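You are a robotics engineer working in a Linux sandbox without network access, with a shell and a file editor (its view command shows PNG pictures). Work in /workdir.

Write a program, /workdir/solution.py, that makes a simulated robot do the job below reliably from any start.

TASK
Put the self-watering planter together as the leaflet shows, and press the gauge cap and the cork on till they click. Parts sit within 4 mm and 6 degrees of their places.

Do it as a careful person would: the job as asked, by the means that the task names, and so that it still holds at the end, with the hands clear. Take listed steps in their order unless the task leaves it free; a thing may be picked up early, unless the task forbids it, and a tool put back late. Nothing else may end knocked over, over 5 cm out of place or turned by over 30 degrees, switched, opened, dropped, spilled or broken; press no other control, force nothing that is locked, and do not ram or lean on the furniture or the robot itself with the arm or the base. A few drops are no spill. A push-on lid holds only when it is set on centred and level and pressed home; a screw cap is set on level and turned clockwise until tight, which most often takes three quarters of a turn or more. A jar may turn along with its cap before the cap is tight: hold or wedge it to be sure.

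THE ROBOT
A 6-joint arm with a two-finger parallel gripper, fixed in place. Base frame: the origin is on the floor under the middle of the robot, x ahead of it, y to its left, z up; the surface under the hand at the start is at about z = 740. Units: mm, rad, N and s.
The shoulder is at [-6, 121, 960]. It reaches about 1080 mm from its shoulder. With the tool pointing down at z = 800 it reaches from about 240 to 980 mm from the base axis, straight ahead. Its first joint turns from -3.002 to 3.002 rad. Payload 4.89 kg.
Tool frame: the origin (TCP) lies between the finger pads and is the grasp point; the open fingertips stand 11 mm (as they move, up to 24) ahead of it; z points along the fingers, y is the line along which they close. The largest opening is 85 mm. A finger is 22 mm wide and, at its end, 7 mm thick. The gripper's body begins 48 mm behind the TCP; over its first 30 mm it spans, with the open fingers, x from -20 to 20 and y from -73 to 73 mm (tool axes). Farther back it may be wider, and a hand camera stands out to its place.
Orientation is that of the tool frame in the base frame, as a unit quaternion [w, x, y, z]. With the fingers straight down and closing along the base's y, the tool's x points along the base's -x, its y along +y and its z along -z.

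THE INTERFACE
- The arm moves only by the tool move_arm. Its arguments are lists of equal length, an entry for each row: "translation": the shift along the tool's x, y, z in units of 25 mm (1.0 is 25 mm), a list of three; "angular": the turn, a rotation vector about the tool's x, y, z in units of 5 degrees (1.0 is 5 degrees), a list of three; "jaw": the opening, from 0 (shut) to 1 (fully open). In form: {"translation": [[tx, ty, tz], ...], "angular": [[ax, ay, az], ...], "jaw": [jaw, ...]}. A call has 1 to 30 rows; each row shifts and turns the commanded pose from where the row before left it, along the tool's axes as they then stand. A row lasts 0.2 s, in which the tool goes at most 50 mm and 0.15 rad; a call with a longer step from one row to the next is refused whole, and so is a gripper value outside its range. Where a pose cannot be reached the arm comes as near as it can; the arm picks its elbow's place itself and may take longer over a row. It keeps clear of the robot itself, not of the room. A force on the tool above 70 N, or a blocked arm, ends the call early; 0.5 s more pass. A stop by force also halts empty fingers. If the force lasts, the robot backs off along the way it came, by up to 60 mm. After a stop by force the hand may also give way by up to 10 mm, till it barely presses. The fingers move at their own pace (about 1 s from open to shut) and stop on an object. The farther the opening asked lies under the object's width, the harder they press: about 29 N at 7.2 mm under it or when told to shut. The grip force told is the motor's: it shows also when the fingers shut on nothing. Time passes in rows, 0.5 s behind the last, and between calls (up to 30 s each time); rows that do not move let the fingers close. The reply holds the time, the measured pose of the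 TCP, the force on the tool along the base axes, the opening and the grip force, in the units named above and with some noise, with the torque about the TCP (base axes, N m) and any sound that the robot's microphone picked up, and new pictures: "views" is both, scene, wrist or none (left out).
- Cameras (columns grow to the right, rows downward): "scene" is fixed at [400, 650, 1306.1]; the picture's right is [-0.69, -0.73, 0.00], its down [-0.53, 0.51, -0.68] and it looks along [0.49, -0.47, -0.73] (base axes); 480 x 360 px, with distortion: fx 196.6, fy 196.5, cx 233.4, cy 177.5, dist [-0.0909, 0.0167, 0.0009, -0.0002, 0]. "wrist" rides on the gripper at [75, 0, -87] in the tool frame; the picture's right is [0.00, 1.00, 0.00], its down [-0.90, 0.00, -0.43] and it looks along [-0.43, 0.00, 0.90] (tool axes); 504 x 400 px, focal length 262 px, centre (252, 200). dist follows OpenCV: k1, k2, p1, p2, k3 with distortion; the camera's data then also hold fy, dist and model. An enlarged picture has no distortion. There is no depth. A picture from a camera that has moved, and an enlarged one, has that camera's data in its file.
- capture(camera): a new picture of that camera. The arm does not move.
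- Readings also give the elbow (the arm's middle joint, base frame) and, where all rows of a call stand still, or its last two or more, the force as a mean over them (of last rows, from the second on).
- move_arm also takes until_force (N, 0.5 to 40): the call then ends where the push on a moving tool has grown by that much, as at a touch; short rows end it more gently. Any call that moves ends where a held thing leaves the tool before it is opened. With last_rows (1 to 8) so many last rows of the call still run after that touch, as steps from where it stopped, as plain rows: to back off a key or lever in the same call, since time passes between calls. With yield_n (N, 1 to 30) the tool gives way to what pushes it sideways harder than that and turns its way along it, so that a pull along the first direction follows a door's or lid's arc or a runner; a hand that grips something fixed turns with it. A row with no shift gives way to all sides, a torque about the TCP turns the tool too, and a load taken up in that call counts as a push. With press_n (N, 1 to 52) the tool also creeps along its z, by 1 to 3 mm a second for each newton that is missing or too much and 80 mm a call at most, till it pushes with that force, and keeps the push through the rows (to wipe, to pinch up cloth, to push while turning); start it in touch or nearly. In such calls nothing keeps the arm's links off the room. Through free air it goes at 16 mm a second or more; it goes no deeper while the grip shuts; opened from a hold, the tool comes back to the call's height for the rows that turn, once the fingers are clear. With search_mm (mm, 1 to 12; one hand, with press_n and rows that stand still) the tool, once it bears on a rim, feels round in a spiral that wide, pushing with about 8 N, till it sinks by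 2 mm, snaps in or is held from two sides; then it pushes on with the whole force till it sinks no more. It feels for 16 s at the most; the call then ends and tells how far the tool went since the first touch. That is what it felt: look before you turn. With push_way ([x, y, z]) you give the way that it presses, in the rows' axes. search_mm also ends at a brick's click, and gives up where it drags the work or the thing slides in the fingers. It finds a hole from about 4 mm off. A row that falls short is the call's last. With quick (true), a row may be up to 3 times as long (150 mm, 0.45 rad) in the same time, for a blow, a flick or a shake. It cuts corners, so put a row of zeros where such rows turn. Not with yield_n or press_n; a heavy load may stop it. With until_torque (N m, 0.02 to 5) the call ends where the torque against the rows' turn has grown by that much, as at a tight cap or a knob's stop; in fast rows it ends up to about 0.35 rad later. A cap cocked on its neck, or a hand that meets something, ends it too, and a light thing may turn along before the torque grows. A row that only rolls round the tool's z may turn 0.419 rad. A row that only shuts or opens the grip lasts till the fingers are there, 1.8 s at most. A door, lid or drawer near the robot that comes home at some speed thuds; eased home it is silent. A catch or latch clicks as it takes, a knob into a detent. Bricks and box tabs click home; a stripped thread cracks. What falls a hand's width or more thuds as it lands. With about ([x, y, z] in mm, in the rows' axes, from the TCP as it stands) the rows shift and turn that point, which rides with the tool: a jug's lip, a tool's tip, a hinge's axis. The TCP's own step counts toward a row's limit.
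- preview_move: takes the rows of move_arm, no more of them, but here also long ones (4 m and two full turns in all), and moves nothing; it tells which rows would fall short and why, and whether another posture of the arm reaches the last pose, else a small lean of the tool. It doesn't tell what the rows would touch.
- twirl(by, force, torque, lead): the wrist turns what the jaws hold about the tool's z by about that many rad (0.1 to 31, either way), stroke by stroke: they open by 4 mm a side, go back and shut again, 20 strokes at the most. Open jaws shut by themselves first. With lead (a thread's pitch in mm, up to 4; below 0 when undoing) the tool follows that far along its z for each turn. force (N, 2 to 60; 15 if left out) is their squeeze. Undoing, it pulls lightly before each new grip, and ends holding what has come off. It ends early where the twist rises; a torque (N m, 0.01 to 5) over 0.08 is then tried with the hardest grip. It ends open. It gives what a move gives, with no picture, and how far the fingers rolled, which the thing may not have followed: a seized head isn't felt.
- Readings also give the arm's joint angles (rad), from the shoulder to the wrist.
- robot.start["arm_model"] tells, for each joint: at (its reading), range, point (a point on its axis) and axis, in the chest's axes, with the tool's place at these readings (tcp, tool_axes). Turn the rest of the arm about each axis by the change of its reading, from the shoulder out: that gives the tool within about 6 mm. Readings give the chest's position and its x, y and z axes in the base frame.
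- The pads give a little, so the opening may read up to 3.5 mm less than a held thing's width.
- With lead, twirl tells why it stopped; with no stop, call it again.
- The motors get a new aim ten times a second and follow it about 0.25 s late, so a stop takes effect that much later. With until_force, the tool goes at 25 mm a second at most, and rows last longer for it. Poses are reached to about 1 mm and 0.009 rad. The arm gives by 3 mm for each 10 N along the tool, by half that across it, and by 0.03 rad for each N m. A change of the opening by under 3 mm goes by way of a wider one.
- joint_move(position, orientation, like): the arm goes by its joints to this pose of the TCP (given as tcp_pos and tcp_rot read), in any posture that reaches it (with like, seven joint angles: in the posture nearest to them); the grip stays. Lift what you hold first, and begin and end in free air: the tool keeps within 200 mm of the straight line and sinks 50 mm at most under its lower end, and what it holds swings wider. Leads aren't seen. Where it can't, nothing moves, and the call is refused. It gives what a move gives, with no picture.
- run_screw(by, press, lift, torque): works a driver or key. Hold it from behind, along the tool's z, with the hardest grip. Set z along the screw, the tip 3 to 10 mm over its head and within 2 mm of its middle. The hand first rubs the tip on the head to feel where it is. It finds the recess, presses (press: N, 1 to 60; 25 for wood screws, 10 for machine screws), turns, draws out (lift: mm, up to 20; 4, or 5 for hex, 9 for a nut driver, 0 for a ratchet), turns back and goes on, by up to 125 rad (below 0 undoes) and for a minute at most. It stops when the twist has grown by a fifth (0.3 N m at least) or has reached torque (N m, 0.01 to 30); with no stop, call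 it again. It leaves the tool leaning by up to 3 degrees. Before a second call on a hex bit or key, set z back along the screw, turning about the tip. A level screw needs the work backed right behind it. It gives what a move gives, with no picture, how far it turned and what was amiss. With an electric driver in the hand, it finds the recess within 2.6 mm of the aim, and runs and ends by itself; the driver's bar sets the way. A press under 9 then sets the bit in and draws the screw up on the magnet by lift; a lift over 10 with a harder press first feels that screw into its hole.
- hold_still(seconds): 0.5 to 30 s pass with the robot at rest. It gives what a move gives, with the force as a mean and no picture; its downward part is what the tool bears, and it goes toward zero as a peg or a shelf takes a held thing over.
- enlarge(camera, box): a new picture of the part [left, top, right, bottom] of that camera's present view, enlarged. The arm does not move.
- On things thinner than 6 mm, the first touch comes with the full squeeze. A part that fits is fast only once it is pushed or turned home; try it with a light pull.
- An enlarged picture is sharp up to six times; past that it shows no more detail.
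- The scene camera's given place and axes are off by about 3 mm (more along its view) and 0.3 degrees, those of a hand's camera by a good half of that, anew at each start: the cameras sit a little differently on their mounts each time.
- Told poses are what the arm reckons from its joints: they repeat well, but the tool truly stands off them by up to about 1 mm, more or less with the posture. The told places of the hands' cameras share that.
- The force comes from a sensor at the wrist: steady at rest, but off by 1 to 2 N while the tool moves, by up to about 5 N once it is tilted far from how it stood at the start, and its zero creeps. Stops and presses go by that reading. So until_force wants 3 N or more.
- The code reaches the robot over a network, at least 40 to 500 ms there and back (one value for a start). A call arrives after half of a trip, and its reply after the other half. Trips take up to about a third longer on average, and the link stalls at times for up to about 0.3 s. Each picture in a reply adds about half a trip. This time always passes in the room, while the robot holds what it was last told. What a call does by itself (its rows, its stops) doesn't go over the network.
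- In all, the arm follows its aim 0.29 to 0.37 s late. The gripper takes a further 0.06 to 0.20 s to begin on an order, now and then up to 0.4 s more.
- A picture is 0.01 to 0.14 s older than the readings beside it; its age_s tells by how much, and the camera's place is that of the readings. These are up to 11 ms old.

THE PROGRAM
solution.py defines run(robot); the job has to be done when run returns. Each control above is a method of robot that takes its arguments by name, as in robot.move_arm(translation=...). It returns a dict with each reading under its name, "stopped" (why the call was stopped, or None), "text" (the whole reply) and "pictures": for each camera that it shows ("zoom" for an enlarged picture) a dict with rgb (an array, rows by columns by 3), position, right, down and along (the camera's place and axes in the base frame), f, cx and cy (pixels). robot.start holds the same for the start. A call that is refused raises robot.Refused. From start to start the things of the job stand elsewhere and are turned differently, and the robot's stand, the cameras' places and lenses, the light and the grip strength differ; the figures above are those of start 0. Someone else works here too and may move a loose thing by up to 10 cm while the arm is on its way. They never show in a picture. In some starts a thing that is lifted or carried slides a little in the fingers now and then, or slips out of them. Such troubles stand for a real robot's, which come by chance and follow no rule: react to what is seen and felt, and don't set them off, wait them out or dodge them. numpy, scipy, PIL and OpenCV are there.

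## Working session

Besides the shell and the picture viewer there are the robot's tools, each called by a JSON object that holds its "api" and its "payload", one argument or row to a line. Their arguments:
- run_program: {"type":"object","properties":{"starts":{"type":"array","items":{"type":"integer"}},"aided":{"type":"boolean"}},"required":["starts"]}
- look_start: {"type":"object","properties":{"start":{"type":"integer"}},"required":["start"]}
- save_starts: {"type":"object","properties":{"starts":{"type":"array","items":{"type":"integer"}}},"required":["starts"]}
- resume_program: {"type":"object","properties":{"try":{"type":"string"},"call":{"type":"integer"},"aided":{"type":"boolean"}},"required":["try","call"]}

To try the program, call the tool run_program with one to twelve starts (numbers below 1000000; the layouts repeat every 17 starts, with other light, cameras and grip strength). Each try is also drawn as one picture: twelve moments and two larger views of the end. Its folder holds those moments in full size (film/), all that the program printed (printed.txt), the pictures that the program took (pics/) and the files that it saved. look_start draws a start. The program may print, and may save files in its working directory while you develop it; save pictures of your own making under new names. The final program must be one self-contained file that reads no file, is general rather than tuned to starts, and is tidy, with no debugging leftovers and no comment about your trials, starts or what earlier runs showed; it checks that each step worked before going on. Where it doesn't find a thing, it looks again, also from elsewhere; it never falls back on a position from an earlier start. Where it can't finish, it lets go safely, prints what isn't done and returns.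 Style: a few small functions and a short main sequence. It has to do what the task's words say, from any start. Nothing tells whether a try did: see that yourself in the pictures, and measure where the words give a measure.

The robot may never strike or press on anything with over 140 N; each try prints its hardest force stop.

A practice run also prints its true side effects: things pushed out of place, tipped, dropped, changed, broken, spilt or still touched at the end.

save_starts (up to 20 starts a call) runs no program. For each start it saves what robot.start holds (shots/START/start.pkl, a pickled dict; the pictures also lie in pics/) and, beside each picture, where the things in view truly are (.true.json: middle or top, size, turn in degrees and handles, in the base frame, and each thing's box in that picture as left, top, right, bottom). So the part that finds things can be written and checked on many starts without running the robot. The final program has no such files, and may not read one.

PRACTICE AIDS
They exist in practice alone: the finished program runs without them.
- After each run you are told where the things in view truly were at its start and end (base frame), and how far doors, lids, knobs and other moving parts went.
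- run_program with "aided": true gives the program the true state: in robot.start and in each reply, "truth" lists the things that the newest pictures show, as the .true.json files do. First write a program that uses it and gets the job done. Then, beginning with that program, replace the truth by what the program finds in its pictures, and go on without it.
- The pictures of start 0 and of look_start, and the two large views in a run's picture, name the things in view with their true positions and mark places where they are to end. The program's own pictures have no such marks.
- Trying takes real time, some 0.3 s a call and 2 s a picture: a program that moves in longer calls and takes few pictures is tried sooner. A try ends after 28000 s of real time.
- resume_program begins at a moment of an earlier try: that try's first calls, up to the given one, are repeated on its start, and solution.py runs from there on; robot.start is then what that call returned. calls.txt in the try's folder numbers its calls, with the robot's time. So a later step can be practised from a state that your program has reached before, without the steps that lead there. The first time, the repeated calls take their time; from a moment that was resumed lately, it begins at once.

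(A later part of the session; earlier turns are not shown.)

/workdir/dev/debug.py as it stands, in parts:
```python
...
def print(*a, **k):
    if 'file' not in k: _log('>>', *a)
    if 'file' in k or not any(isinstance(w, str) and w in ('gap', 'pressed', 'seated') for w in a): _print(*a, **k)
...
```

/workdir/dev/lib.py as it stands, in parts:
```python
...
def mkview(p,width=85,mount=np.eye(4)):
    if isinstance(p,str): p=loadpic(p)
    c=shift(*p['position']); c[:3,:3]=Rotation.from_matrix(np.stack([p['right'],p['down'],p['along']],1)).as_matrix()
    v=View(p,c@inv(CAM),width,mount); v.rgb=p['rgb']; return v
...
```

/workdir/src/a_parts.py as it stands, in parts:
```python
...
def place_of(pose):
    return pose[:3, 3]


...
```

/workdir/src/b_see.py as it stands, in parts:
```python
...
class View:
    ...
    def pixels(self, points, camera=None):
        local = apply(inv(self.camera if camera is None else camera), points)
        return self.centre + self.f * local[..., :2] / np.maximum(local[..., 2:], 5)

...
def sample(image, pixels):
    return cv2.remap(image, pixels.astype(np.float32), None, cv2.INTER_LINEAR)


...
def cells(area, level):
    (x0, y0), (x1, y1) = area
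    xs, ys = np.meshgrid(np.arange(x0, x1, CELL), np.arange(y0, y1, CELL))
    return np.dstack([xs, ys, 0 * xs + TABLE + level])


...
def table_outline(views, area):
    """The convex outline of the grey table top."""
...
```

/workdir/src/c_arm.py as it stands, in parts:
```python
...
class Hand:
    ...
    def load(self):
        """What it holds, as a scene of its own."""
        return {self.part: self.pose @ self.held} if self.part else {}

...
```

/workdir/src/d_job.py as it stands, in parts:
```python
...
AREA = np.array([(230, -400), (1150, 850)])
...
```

```bash
cd /workdir && cat dev/debug.py dev/knock.py dev/build.py dev/sum.py; ls runs/020_start11 | head -20; grep -n "blocked" runs/020_start11/log.txt | head -3
```

```text
# ---- development hooks
import pickle, time
np.set_printoptions(suppress=True, precision=2, linewidth=200)
_SHORT = {'clay wick':'wick','bamboo cover':'cover','green potted succulent':'green','orange potted succulent':'orange','blue potted succulent':'blue','gauge tube':'tube','red float':'float','gauge cap':'cap','filler cork':'cork','ceramic trough':'trough','gauge holder':'holder','planter leaflet':'leaflet'}
_D = dict(n=0, truth={}, calls=0, clock=0, hand=None, log=open('log.txt', 'w'))
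def _log(*a): print('[%d %.0fs]' % (_D['calls'], _D['clock']), *a, file=_D['log'], flush=True)
_print = print
def print(*a, **k):
    if 'file' not in k: _log('>>', *a)
    if 'file' in k or not any(isinstance(w, str) and w in ('gap', 'pressed', 'seated') for w in a): _print(*a, **k)
class _Spy:
    def __init__(s, r): s.r = r; s.start = r.start; s.Refused = r.Refused; s.see(r.start, 'start', {})
    def see(s, rep, what, kw):
        _D['clock'] = rep.get('clock', _D['clock'])
        for t in rep.get('truth', []):
            n = _SHORT.get(t['name'], t['name']); old = _D['truth'].get(n); _D['truth'][n] = t
            if old and 'centre' in t and np.linalg.norm(np.subtract(t['centre'], old['centre'])) > 2.5 or old and abs(old.get('tilt', 0) - t.get('tilt', 0)) > 1: _log('   truth', n, old['centre'], '->', t['centre'], t.get('yaw'), t.get('tilt'), t.get('foot_top_z'))
        if what == 'move_arm':
            opt = {k: v for k, v in kw.items() if k not in ('translation', 'angular', 'jaw', 'push_way')}
            _log('      mv', len(kw['jaw']), opt or '', rep['tcp_pos'], 'F', rep['wrist_force'], 'w', rep['width'], rep.get('heard', ''), (rep['stopped'] or '')[:90], 'SHORT' if 'reach' in rep['text'] else '')
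    def __getattr__(s, what):
        def call(**kw):
            rep = getattr(s.r, what)(**kw); _D['calls'] += 1; s.see(rep, what, kw); return rep
        return call
_view_init = View.__init__
def _vi(s, picture, tool, width, mount):
    _view_init(s, picture, tool, width, mount); s.args = (picture, tool.copy(), width, mount.copy())
View.__init__ = _vi
def _overlay(v, name, pose, others):
    im = np.clip((v.args[0]['rgb'][:, :, ::-1] / 255.) ** .65 * 255, 0, 255).astype(np.uint8)
    im = cv2.resize(im, None, fx=1.5, fy=1.5, interpolation=cv2.INTER_CUBIC)
    P, _ = visible_edges(v, name, pose, others)
    for u, w in (v.pixels(apply(pose, P)) + .5) * 1.5 - .5: cv2.circle(im, (int(round(u)), int(round(w))), 1, (0, 255, 0), -1)
    return im
_fit = fit
def fit(views, name, pose, others, frame, spread, *more):
    import sys
    out, share = _fit(views, name, pose, others, frame, spread, *more)
    who = sys._getframe(1).f_code.co_name
    if who == 'recognise': return out, share
    d = inv(frame) @ out @ inv(pose) @ frame
    t = _D['truth'].get(name); err = ''
    if t and 'centre' in t and name != 'leaflet':
        c = corners(name, out); err = 'err %s dz %.1f' % (apply(out, (0, 0, np.ptp(corners(name, np.eye(4))[:, 2]) / 2))[:2] - t['centre'][:2], c[:, 2].min() - t['foot_top_z'][0])
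    _D['n'] += 1
    _log('fit%03d' % _D['n'], who, name, 'a=%.2f' % share, 'at', place_of(out).round(1), 'yaw %.1f' % yaw_of(out), 'd', place_of(d).round(1), Rotation.from_matrix(d[:3, :3]).as_rotvec(degrees=True).round(1), err)
    if who != 'recognise':
        cv2.imwrite('f%03d_%s_%s.jpg' % (_D['n'], who, name), _overlay(views[-1], name, out, others))
        pickle.dump(dict(views=[v.args for v in views], name=name, pose=pose, others=dict(others), frame=frame, spread=spread, out=out, truth=t), open('f%03d_%s_%s.pkl' % (_D['n'], who, name), 'wb'))
    return out, share
_calibrate = calibrate
def calibrate(hand, scene):
    _calibrate(hand, scene); _log('mount', place_of(hand.mount), Rotation.from_matrix(hand.mount[:3, :3]).as_rotvec(degrees=True), 'trough', place_of(scene['trough']), yaw_of(scene['trough']))
_insert = insert
def insert(hand, step, goal, search):
    out = _insert(hand, step, goal, search); _log('>>', hand.part, 'gap', (place_of(hand.pose) - place_of(goal)).round(1), 'snap' if hand.clicked else ''); return out
_seated = is_seated
def is_seated(hand, scene, name):
    out = _seated(hand, scene, name); _log('>>', name, 'seated' if out else 'NOT SEATED'); return out
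_locate = locate
def locate(hand, scene, name):
    out = _locate(hand, scene, name); t = _D['truth'].get(name)
    _log('>>', 'located', name, *((corners(name, scene[name]).mean(0).round(), 'lean %.0f' % lean_of(scene[name])) if out else ['NOT']), *(('truth', t['centre'], t['tilt']) if t else ())); return out
_recognise = recognise
def recognise(views, name, rests, others, table, area):
    t = time.process_time(); out = _recognise(views, name, rests, others, table, area)
    _log('   recog', name, len(views), None if out is None else (corners(name, out).mean(0).round(), round(lean_of(out)), round(agreement(views, name, out, others), 2)), '%.1fs' % (time.process_time() - t))
    if len(rests) > 1:
        _D['n'] += 1; pickle.dump(dict(views=[v.args for v in views], name=name, rests=rests, others=dict(others), table=table, area=area, out=out, truth=_D['truth'].get(name)), open('r%03d_%s.pkl' % (_D['n'], name), 'wb'))
        if out is not None: cv2.imwrite('r%03d_%s.jpg' % (_D['n'], name), _overlay(views[-2], name, out, others))
    return out
_run = run
def run(robot):
    t = time.process_time()
    try: _run(_Spy(robot))
    except Trouble as e: print('TROUBLE', e)
    finally: _log('cpu', time.process_time() - t)
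# practice only: lets each listed part fall once, right after it was lifted
_DROP = ['green', 'tube', 'float', 'cap', 'cork']
_take = take
def take(hand, scene, name, grip):
    _take(hand, scene, name, grip)
    if name in _DROP:
        _DROP.remove(name)
        rng = np.random.default_rng(int(hand.pose[0, 3]))
        big = name in ('tube', 'cork', 'wick')
        hand.move(raised(shift(z=rng.uniform(10, 40)) @ hand.pose @ turn(pitch=rng.choice([-1, 1]) * rng.uniform(5 + 20 * big, 15 + 25 * big), roll=rng.uniform(-5, 5)), 0))
        hand.grip(OPEN); hand.follow([hand.pose] * 5)
        raise Trouble('dropped on purpose')
import glob, sys
text = "\n\n\n".join(open(f).read().strip("\n") for f in sorted(glob.glob("/workdir/src/*.py"))) + "\n"
for extra in sys.argv[1:]:
    text += "\n\n" + open(f"/workdir/dev/{extra}.py").read()
compile(text, "solution.py", "exec")
open("/workdir/solution.py", "w").write(text)
print(len(text.splitlines()), "lines")
"""python3 dev/sum.py runs/X... : one line per part"""
import sys,re
for r in sys.argv[1:]:
    print('==',r)
    line=''
    for l in open(r+'/log.txt'):
        m=re.match(r'\[(\d+) (\d+)s\] (.*)',l); 
        if not m: continue
        c,t,x=m.groups()
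        f=re.match(r'fit(\d+) (\w+) (\w+) a=([\d.]+) at .* d \[(.*?)\] \[(.*?)\]',x)
        if f and f[2] not in('recognise','calibrate'):
            d=[float(v) for v in (f[5]+' '+f[6]).split()]
            big=' '.join('%s%.1f'%(k,v) for k,v in zip(['x','y','z','R','P','Y'],d) if abs(v)>=(6 if f[2]=='track' else 1.5))
            line+=' %s:%s %s%s'%(f[2].replace('measure_','').replace('is_','')[:2],f[3][:3],f[4][1:],' <'+big+'>' if big else '')
        elif x.startswith('>>'):
            w=x[3:].split()
            if 'gap' in w[:2] or 'pressed' in w[:2]: line+=' '+w[1][0]+'='+re.search(r'(-?[\d.]+) *\]',x)[1]+('*' if 'snap' in x else '')
            elif 'seated' in w[:2]: print(c,line); line=''
            else: print(c,line,'!!',x[3:]); line=''
calls.txt
f001_calibrate_trough.jpg
f001_calibrate_trough.pkl
f002_calibrate_trough.jpg
f002_calibrate_trough.pkl
f003_calibrate_trough.jpg
f003_calibrate_trough.pkl
f004_track_wick.jpg
f004_track_wick.pkl
f005_track_trough.jpg
f005_track_trough.pkl
f006_measure_held_wick.jpg
f006_measure_held_wick.pkl
f007_is_seated_wick.jpg
f007_is_seated_wick.pkl
f008_track_cover.jpg
f008_track_cover.pkl
f009_track_trough.jpg
f009_track_trough.pkl
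f010_measure_held_cover.jpg
248:[184 455s]       mv 25  [715.5, -92.1, 900.5] F [0.0, 1.5, 0.5] w 31.2  stopped in row 20: the arm was blocked; the commanded pose is now the measured one 
249:[184 455s] >> tube: the arm was stopped on its way (stopped in row 20: the arm was blocked; the commanded pose is now the measured one)
251:[185 456s]       mv 9  [714.9, -89.7, 901.7] F [-0.2, 1.4, 0.5] w 31.2  stopped in row 3: the arm was blocked (forearm on something outside); the commanded pose i 
```

View /workdir/runs/020_start11/film.png

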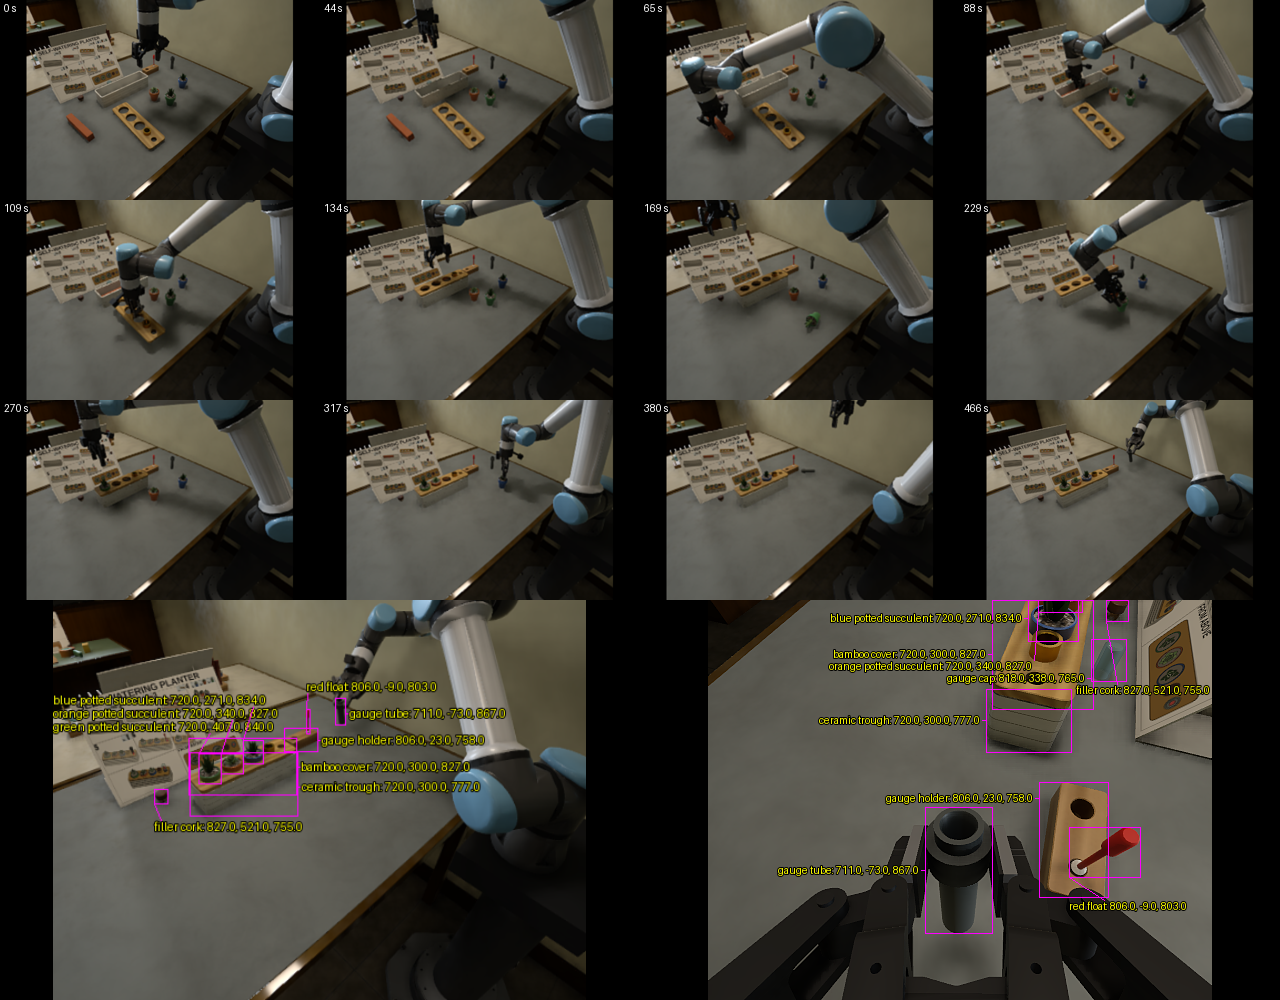

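```bash
cd /workdir && sed -n 232,262p runs/020_start11/log.txt | cut -c1-220; ls runs/020_start11/film; tail -12 runs/020_start11/calls.txt | cut -c1-300; ls shots | head -30
```

```text
[170 389s]    recog cap 4 (array([818., 339., 772.]), 0, np.float32(0.5)) 0.7s
[170 389s]    recog tube 4 (array([724., -57., 752.]), 87, np.float32(0.59)) 14.1s
[171 423s]       mv 18  [718.9, -66.2, 949.6] F [-0.1, 0.7, 0.3] w 85.1   
[173 427s]       mv 16  [718.3, -65.9, 949.6] F [0.0, 0.4, -0.3] w 85.1   
[175 431s]       mv 15  [718.4, -65.8, 949.8] F [0.0, 0.1, -0.2] w 85.1   
[176 431s]    recog tube 3 (array([724., -57., 754.]), 86, np.float32(0.66)) 2.6s
[176 431s] >> located tube [724. -57. 754.] lean 86 truth [717.0, -66.0, 753.0] 87
[177 442s]       mv 30  [736.6, -38.1, 900.0] F [-0.7, -0.2, 0.6] w 50.4   
[178 443s]       mv 3  [736.6, -38.2, 846.7] F [-0.7, 0.0, 0.7] w 50.4   
[179 443s] fit032 track tube a=0.69 at [ 689.7 -105.3  749.9] yaw 55.2 d [ 0.1  0.6 -0.3] [-0.   0.   0.1] err [ 0.03 -0.03] dz 6.9
[180 444s]       mv 2  [736.3, -37.5, 815.6] F [-0.4, -0.1, 0.8] w 50.4   
[181 447s]       mv 9 {'until_force': 6} [737.3, -38.4, 771.6] F [-0.6, -0.1, 0.9] w 50.4   
[182 449s]       mv 2  [737.3, -38.4, 771.5] F [-0.3, 0.0, 0.4] w 31.2   
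[183 451s]    truth tube [717.0, -67.0, 754.0] -> [717.0, -67.0, 803.0] 134.0 87 [782.0, 825.0]
[183 451s]       mv 5  [737.0, -38.3, 821.3] F [-0.4, -0.1, -0.5] w 31.2   
[184 455s]    truth tube [717.0, -67.0, 803.0] -> [715.0, -92.0, 862.0] 121.0 24 [810.0, 913.0]
[184 455s]       mv 25  [715.5, -92.1, 900.5] F [0.0, 1.5, 0.5] w 31.2  stopped in row 20: the arm was blocked; the commanded pose is now the measured one 
[184 455s] >> tube: the arm was stopped on its way (stopped in row 20: the arm was blocked; the commanded pose is now the measured one)
[185 456s]    truth tube [715.0, -92.0, 862.0] -> [715.0, -89.0, 863.0] 122.0 23 [811.0, 915.0]
[185 456s]       mv 9  [714.9, -89.7, 901.7] F [-0.2, 1.4, 0.5] w 31.2  stopped in row 3: the arm was blocked (forearm on something outside); the commanded pose i 
[185 456s] >> tube: the arm was stopped on its way (stopped in row 3: the arm was blocked (forearm on something outside); the commanded pose is now the measured one)
[186 458s]    truth tube [715.0, -89.0, 863.0] -> [714.0, -86.0, 864.0] 123.0 22 [812.0, 915.0]
[186 458s]       mv 9  [714.2, -87.6, 902.7] F [-0.2, 1.3, 0.3] w 30.7  stopped in row 3: the arm was blocked (forearm on something outside); the commanded pose i 
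[186 458s] >> tube: the arm was stopped on its way (stopped in row 3: the arm was blocked (forearm on something outside); the commanded pose is now the measured one)
[187 459s]       mv 9  [713.5, -86.7, 902.8] F [0.3, 1.3, 0.4] w 30.7  stopped in row 3: the arm was blocked (forearm on something outside); the commanded pose i 
[187 459s] >> tube: the arm was stopped on its way (stopped in row 3: the arm was blocked (forearm on something outside); the commanded pose is now the measured one)
[188 460s]       mv 8  [713.9, -85.2, 903.3] F [0.2, 1.2, 0.2] w 30.7  stopped in row 3: the arm was blocked (forearm on something outside); the commanded pose i 
[188 460s] >> tube: the arm was stopped on its way (stopped in row 3: the arm was blocked (forearm on something outside); the commanded pose is now the measured one)
[189 461s]    truth tube [713.0, -83.0, 865.0] -> [712.0, -80.0, 865.0] 124.0 20 [813.0, 917.0]
[189 461s]       mv 8  [712.6, -82.3, 903.9] F [0.3, 0.8, 0.5] w 30.7  stopped in row 3: the arm was blocked; the commanded pose is now the measured one 
[189 461s] >> tube: the arm was stopped on its way (stopped in row 3: the arm was blocked; the commanded pose is now the measured one)
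00_0s.png
01_44s.png
02_65s.png
03_88s.png
04_109s.png
05_134s.png
06_169s.png
07_229s.png
08_270s.png
09_317s.png
10_380s.png
11_466s.png
182 449.0 s move_arm
183 450.7 s move_arm
184 455.2 s move_arm
185 456.4 s move_arm
186 457.6 s move_arm
187 458.7 s move_arm
188 459.9 s move_arm
189 461.1 s move_arm
190 462.2 s move_arm
191 463.4 s move_arm
192 464.6 s move_arm
193 465.8 s move_arm
0
1
10
11
12
13
14
15
16
2
3
4
5
6
7
8
9
```

```bash
cd /workdir && ls shots/*/pics | head; ls runs/007_start11/pics | head -20; cat dev/mont.py
```

```text
shots/0/pics:
000_scene.json
000_scene.png
000_scene.true.json
000_wrist.json
000_wrist.png
000_wrist.true.json

shots/1/pics:
000_scene.json
000_scene.json
000_scene.png
000_wrist.json
000_wrist.png
002_wrist.json
002_wrist.png
003_wrist.json
003_wrist.png
005_wrist.json
005_wrist.png
006_wrist.json
006_wrist.png
008_wrist.json
008_wrist.png
009_wrist.json
009_wrist.png
011_wrist.json
011_wrist.png
012_wrist.json
012_wrist.png
import sys, cv2, numpy as np, glob, os
def mont(files, out, cols=3, flip=False, scale=1):
    ims=[]
    for f in files:
        im=cv2.imread(f)
        if flip: im=im[::-1,::-1].copy()
        c=np.zeros((400,504,3),np.uint8)
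        if im.shape[0]>400 or im.shape[1]>504:
            s=min(400/im.shape[0],504/im.shape[1]); im=cv2.resize(im,None,fx=s,fy=s,interpolation=cv2.INTER_AREA)
        c[:im.shape[0],:im.shape[1]]=im
        cv2.putText(c,'/'.join(f.split('/')[-3:]).replace('pics/','').replace('.png',''),(3,14),0,0.45,(0,255,255),1)
        ims.append(c)
    while len(ims)%cols: ims.append(ims[0]*0)
    m=np.vstack([np.hstack(ims[i:i+cols]) for i in range(0,len(ims),cols)])
    if scale!=1: m=cv2.resize(m,None,fx=scale,fy=scale,interpolation=cv2.INTER_AREA)
    cv2.imwrite(out,m)
if __name__=='__main__':
    a=sys.argv[1:]
    flip='-f' in a
    if flip: a.remove('-f')
    cols=3;sc=1
    if '-c' in a: i=a.index('-c'); cols=int(a[i+1]); del a[i:i+2]
    if '-s' in a: i=a.index('-s'); sc=float(a[i+1]); del a[i:i+2]
    mont(a[1:],a[0],cols,flip,sc)
```

```bash
cd /workdir && python3 dev/mont.py -c 4 -s 0.75 /tmp/m.png $(for i in 0 1 2 3 4 5 6 7 8 9 10 11 12 13 14 15; do echo shots/$i/pics/000_scene.png; done)
```

```text
(no output)
```

View /tmp/m.png

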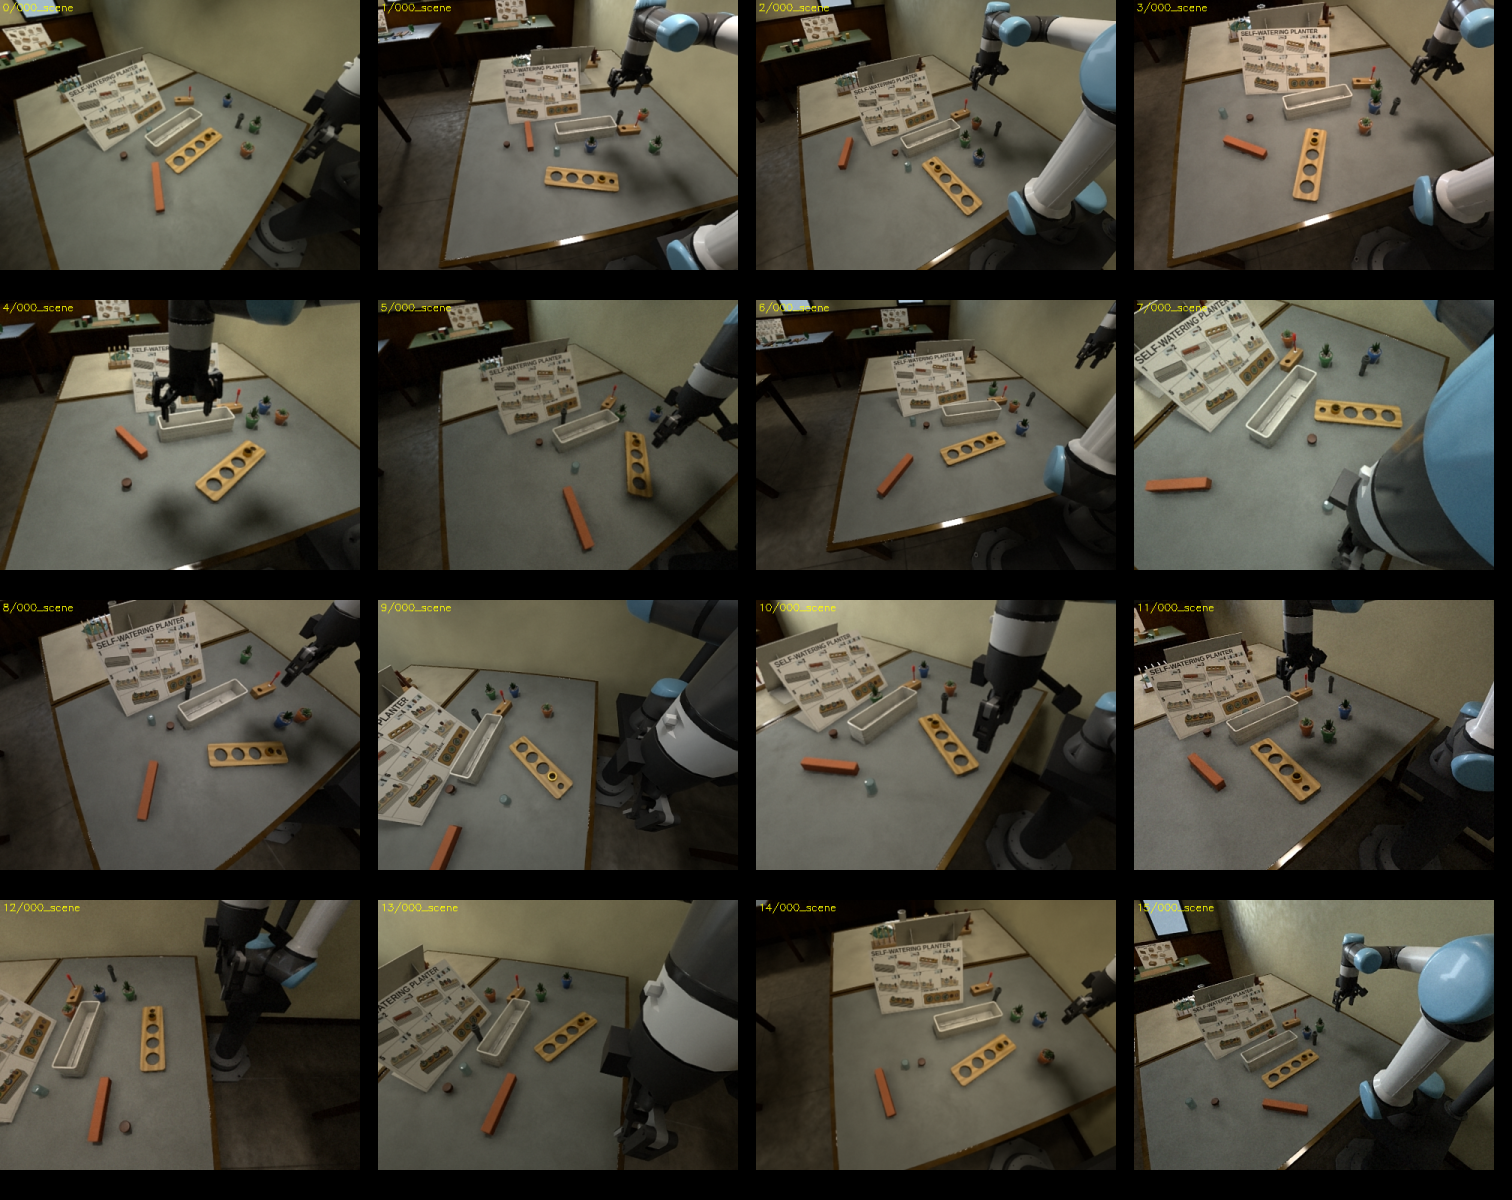

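View /workdir/runs/020_start11/film/11_466s.png

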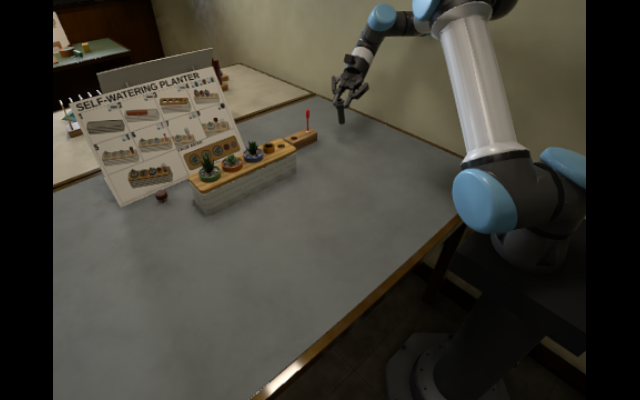

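```bash
cd /workdir && cat dev/survtest.py; cat > /tmp/w.py <<'E'
import pickle,glob,sys,numpy as np
exec("\n".join(open(f).read() for f in sorted(glob.glob('/workdir/src/*.py'))))
np.set_printoptions(suppress=True,precision=0,linewidth=200)
for f in sorted(glob.glob('runs/020_start11/r0*.pkl'))[:1]:
    d=pickle.load(open(f,'rb')); print(d['table'].min(0),d['table'].max(0))
for s in (8,9,10):
    d=pickle.load(open(f'runs/019_start{s}/lying.pkl','rb')); print(d['table'].min(0),d['table'].max(0))
E
python3 /tmp/w.py; ls runs/020_start11/ | grep -v "^[fr]0"; ls runs/020_start11/pics | tail -3; cat shots/11/pics/000_scene.true.json | head -60
```

```text
"""offline survey regression"""
exec(open('/workdir/dev/lib.py').read()); exec(open('/workdir/src/c_arm.py').read()); exec(open('/workdir/src/d_job.py').read())
for s in map(int,sys.argv[1:]):
    r=glob.glob(f'/workdir/runs/00[67]_start{s}')[0]
    V=[mkview(f) for f in sorted(glob.glob(r+'/pics/*wrist.png'))[1:5]]
    T=truth(s); sc=Scene(); sc.table=table_outline(V,AREA); t=time.time(); out=[]
    for n in THINGS:
        p=recognise(V,n,[sc.standing(n)],sc,sc.table,AREA)
        if p is None: out.append(n+':NONE'); continue
        sc[n]=p
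        if n in T:
            e=np.linalg.norm(place_of(p)[:2]-place_of(tpose(n,T[n]))[:2]); dy=0 if is_round(n) else wrap(yaw_of(p)-T[n][2])
            if n in('trough','wick'): dy=wrap(2*dy)/2
            if e>(15 if n=='leaflet' else 6) or abs(dy)>3: out.append('%s:%.0f/%.0f'%(n,e,dy))
    print(s,out,'%.0fs'%(time.time()-t),flush=True)
[ 300. -320.] [1092.  848.]
[ 302. -322.] [1148.  848.]
[ 304. -378.] [1148.  848.]
[ 300. -400.] [1148.  826.]
calls.txt
film
film.png
log.txt
pics
printed.txt
solution.py
208_zoom.png
211_zoom.json
211_zoom.png
{"time_s": 0.0, "things": [{"name": "clay wick", "centre": [623.0, 606.0, 758.0], "size": [190.0, 30.0, 37.0], "yaw": 9.0, "tilt": 0, "foot_top_z": [740.0, 777.0], "box": [71, 203, 123, 255]}, {"name": "bamboo cover", "centre": [474.0, 392.0, 758.0], "size": [310.0, 90.0, 36.0], "yaw": 179.0, "tilt": 0, "foot_top_z": [740.0, 776.0], "box": [154, 184, 249, 270]}, {"name": "green potted succulent", "centre": [472.0, 167.0, 795.0], "size": [57.0, 57.0, 110.0], "yaw": -7.0, "tilt": 0, "foot_top_z": [740.0, 850.0], "box": [249, 158, 269, 191]}, {"name": "orange potted succulent", "centre": [558.0, 205.0, 782.0], "size": [57.0, 57.0, 83.0], "yaw": 27.0, "tilt": 0, "foot_top_z": [740.0, 823.0], "box": [221, 156, 240, 182]}, {"name": "blue potted succulent", "centre": [533.0, -4.0, 789.0], "size": [57.0, 57.0, 99.0], "yaw": -151.0, "tilt": 0, "foot_top_z": [740.0, 839.0], "box": [273, 132, 290, 160]}, {"name": "gauge tube", "centre": [738.0, -127.0, 788.0], "size": [31.0, 29.0, 96.0], "yaw": -40.0, "tilt": 0, "foot_top_z": [740.0, 836.0], "box": [259, 101, 267, 124]}, {"name": "red float", "centre": [806.0, -9.0, 803.0], "size": [14.0, 14.0, 114.0], "yaw": -88.0, "tilt": 0, "foot_top_z": [746.0, 860.0], "box": [228, 98, 231, 120]},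 {"name": "gauge cap", "centre": [818.0, 338.0, 765.0], "size": [31.0, 31.0, 51.0], "yaw": -127.0, "tilt": 0, "foot_top_z": [740.0, 791.0], "box": [144, 145, 154, 152]}, {"name": "filler cork", "centre": [827.0, 521.0, 755.0], "size": [32.0, 32.0, 29.0], "yaw": -157.0, "tilt": 0, "foot_top_z": [740.0, 769.0], "box": [91, 170, 103, 183]}, {"name": "ceramic trough", "centre": [720.0, 300.0, 777.0], "size": [310.0, 90.0, 75.0], "yaw": -90.0, "tilt": 0, "foot_top_z": [740.0, 815.0], "box": [123, 128, 220, 194]}]}
```

```bash
cd /workdir && python3 - <<'E'
import pickle,numpy as np
np.set_printoptions(suppress=True,precision=1,linewidth=200)
for s in range(17):
    d=pickle.load(open(f'shots/{s}/start.pkl','rb'))
    if s==0: print(d.keys()); print(d['arm_model'])
    print(s,d['tcp_pos'],d.get('chest_position',None) or [ (k,v) for k,v in d.items() if 'chest' in k][0], d['elbow'])
E
```

```text
dict_keys(['stopped', 'text', 'clock', 'tcp_pos', 'tcp_rot', 'wrist_force', 'torque', 'width', 'grip_force', 'joint angles', 'elbow', 'chest position', 'chest axes', 'pictures', 'arm_model'])
{'at': [0.4969, -0.24103, 0.0, 2.00852, 1.76819, 1.5708, 0.49759], 'range': [[-2.96706, 2.96706], [-1.65806, 1.95477], [0.0, 0.0], [0.03491, 2.86234], [-1.15192, 4.76475], [-2.96706, 2.96706], [-3.05433, 3.05433]], 'point': [[60.0, 0.0, 0.0], [-5.8, 121.3, 0.0], [-5.8, 121.3, 0.0], [-32.5, -42.2, 412.7], [305.5, 141.1, 336.0], [244.9, 252.7, 336.0], [332.9, 300.4, 236.1]], 'axis': [[0.0, 0.0, 1.0], [-0.4767, 0.8791, 0.0], [0.0, 0.0, 0.0], [-0.4767, 0.8791, 0.0], [0.4767, -0.8791, 0.0], [-0.8791, -0.4767, -0.0006], [0.0005, 0.0002, -1.0]], 'slides': [False, False, False, False, False, False, False], 'tcp': [332.9, 300.4, 94.1], 'tool_axes': [[-1.0, 0.0007, -0.0005], [0.0007, 1.0, 0.0002], [0.0005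, 0.0002, -1.0]]}
0 [332.9, 300.5, 1054.3] ('chest position', [0.1, 0.1, 960.1]) [-32.1, -42.1, 1373.1]
1 [569.7, 136.2, 1093.3] ('chest position', [-0.0, -0.5, 960.1]) [81.1, 7.2, 1384.0]
2 [559.2, -37.0, 1083.3] ('chest position', [-0.1, -0.0, 960.0]) [58.1, 7.9, 1384.9]
3 [480.0, -47.2, 1027.5] ('chest position', [-0.1, 0.1, 959.9]) [-6.0, 37.9, 1378.3]
4 [399.8, 382.7, 1042.7] ('chest position', [-0.0, -0.0, 960.0]) [69.1, 13.9, 1385.0]
5 [491.0, 273.1, 1005.2] ('chest position', [-0.0, 0.0, 960.0]) [82.0, 13.9, 1384.0]
6 [557.6, -308.5, 1064.2] ('chest position', [-0.1, 0.2, 960.0]) [124.0, -54.0, 1377.1]
7 [344.0, 448.5, 1002.5] ('chest position', [0.0, -0.1, 960.1]) [89.3, 37.1, 1382.0]
8 [495.9, 229.3, 1046.6] ('chest position', [0.1, 0.1, 960.0]) [53.1, 6.0, 1384.9]
9 [278.5, 398.4, 1039.0] ('chest position', [-0.0, 0.1, 960.0]) [23.0, -25.8, 1382.9]
10 [288.1, 361.5, 1056.0] ('chest position', [-0.1, -0.0, 960.1]) [-5.1, -44.2, 1378.1]
11 [501.1, 281.3, 1018.8] ('chest position', [0.1, 0.0, 959.9]) [90.1, 17.2, 1384.1]
12 [298.4, 357.2, 1082.1] ('chest position', [-0.1, 0.0, 960.1]) [-7.0, -43.9, 1377.0]
13 [328.4, 546.3, 1068.4] ('chest position', [0.1, -0.0, 960.1]) [120.9, 86.8, 1371.0]
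14 [560.1, 13.6, 1071.5] ('chest position', [-0.2, -0.1, 960.1]) [57.8, 8.0, 1385.1]
15 [484.5, -81.5, 1052.5] ('chest position', [-0.0, -0.0, 960.1]) [-0.2, 41.0, 1379.0]
16 [496.5, -65.7, 1015.0] ('chest position', [-0.2, 0.1, 960.0]) [17.1, 29.0, 1382.0]
```

```bash
cd /workdir && cat dev/lib.py | head -40; cat > /tmp/w.py <<'E'
exec(open('/workdir/dev/lib.py').read()); exec(open('/workdir/src/c_arm.py').read()); exec(open('/workdir/src/d_job.py').read())
ims=[]
for s in range(17):
    r=glob.glob(f'/workdir/runs/00[67]_start{s}')[0]
    V=[mkview(f) for f in sorted(glob.glob(r+'/pics/*wrist.png'))[1:5]]
    t=table_outline(V,AREA)
    A=np.array([(200,-500),(1200,950)]); g=cells(A,0)
    tot=0;cnt=0
    for v in V:
        px=v.pixels(g); w=sample(v.free,px)/(((g-place_of(v.camera))/500)**2).sum(2)**4
        tot=tot+w[...,None]*sample(v.tones,px); cnt=cnt+w
    im=np.clip(tot/np.maximum(cnt,1e-9)[...,None]*1.3,0,255).astype(np.uint8)[:,:,::-1].copy()
    cv2.polylines(im,[((t-A[0])/2).astype(np.int32)],True,(0,255,0),1)
    y=int((-330+500)/2); cv2.line(im,(0,y),(500,y),(0,0,255),1)
    cv2.putText(im,str(s),(5,30),0,1,(0,255,255),2)
    ims.append(im); print(s,t.min(0),t.max(0))
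ims.append(0*im)
cv2.imwrite('/tmp/m.png',cv2.resize(np.vstack([np.hstack(ims[i:i+6]) for i in range(0,18,6)]),None,fx=.5,fy=.5,interpolation=cv2.INTER_AREA))
E
OMP_NUM_THREADS=1 python3 /tmp/w.py
```

```text
import json, glob, time, pickle, sys
exec(open('/workdir/src/a_parts.py').read()); exec(open('/workdir/src/b_see.py').read()); exec(open('/workdir/dev/truth.py').read())
np.set_printoptions(suppress=True,precision=2,linewidth=200)
CAM=np.eye(4); CAM[:3,:3]=Rotation.from_matrix(np.array([[0,1,0],[-.9032,0,-.4293],[-.4293,0,.9032]]).T).as_matrix(); CAM[:3,3]=[75,0,-86.5]
def loadpic(f):
    p=json.load(open(f.replace('.png','.json'))); p['rgb']=cv2.imread(f)[:,:,::-1].copy(); return p
def mkview(p,width=85,mount=np.eye(4)):
    if isinstance(p,str): p=loadpic(p)
    c=shift(*p['position']); c[:3,:3]=Rotation.from_matrix(np.stack([p['right'],p['down'],p['along']],1)).as_matrix()
    v=View(p,c@inv(CAM),width,mount); v.rgb=p['rgb']; return v
def tpose(n,t):
    P=shift(t[0],t[1],746 if n=='float' else 740)@turn(t[2])
    return P@shift(y=-96)@LEAFLET if n=='leaflet' else P
def overlay(v,scene,names=None,sc=2,gam=.7):
    im=np.clip((v.rgb[:,:,::-1]/255.)**gam*255,0,255).astype(np.uint8); im[v.free==0,0]+=40
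    im=cv2.resize(im,None,fx=sc,fy=sc,interpolation=cv2.INTER_CUBIC)
    for n in names or scene:
        P,_=visible_edges(v,n,scene[n],scene)
        for u,w in (v.pixels(apply(scene[n],P))+.5)*sc-.5:
            cv2.circle(im,(int(round(u)),int(round(w))),1,(0,255,0),-1)
    return im
0 [ 300. -322.] [1148.  848.]
1 [ 302. -400.] [1148.  820.]
2 [ 302. -400.] [1148.  770.]
3 [ 302. -368.] [1148.  848.]
4 [ 302. -372.] [1148.  848.]
5 [ 300. -320.] [1140.  848.]
6 [ 298. -400.] [1148.  770.]
7 [ 300. -400.] [1148.  820.]
8 [ 302. -320.] [1148.  848.]
9 [ 298. -378.] [1148.  848.]
10 [ 300. -400.] [1148.  826.]
11 [ 302. -320.] [1092.  848.]
12 [ 302. -320.] [1148.  848.]
13 [ 300. -368.] [1148.  848.]
14 [ 346. -400.] [1148.  822.]
15 [ 300. -400.] [1148.  826.]
16 [ 302. -400.] [1052.  822.]
```

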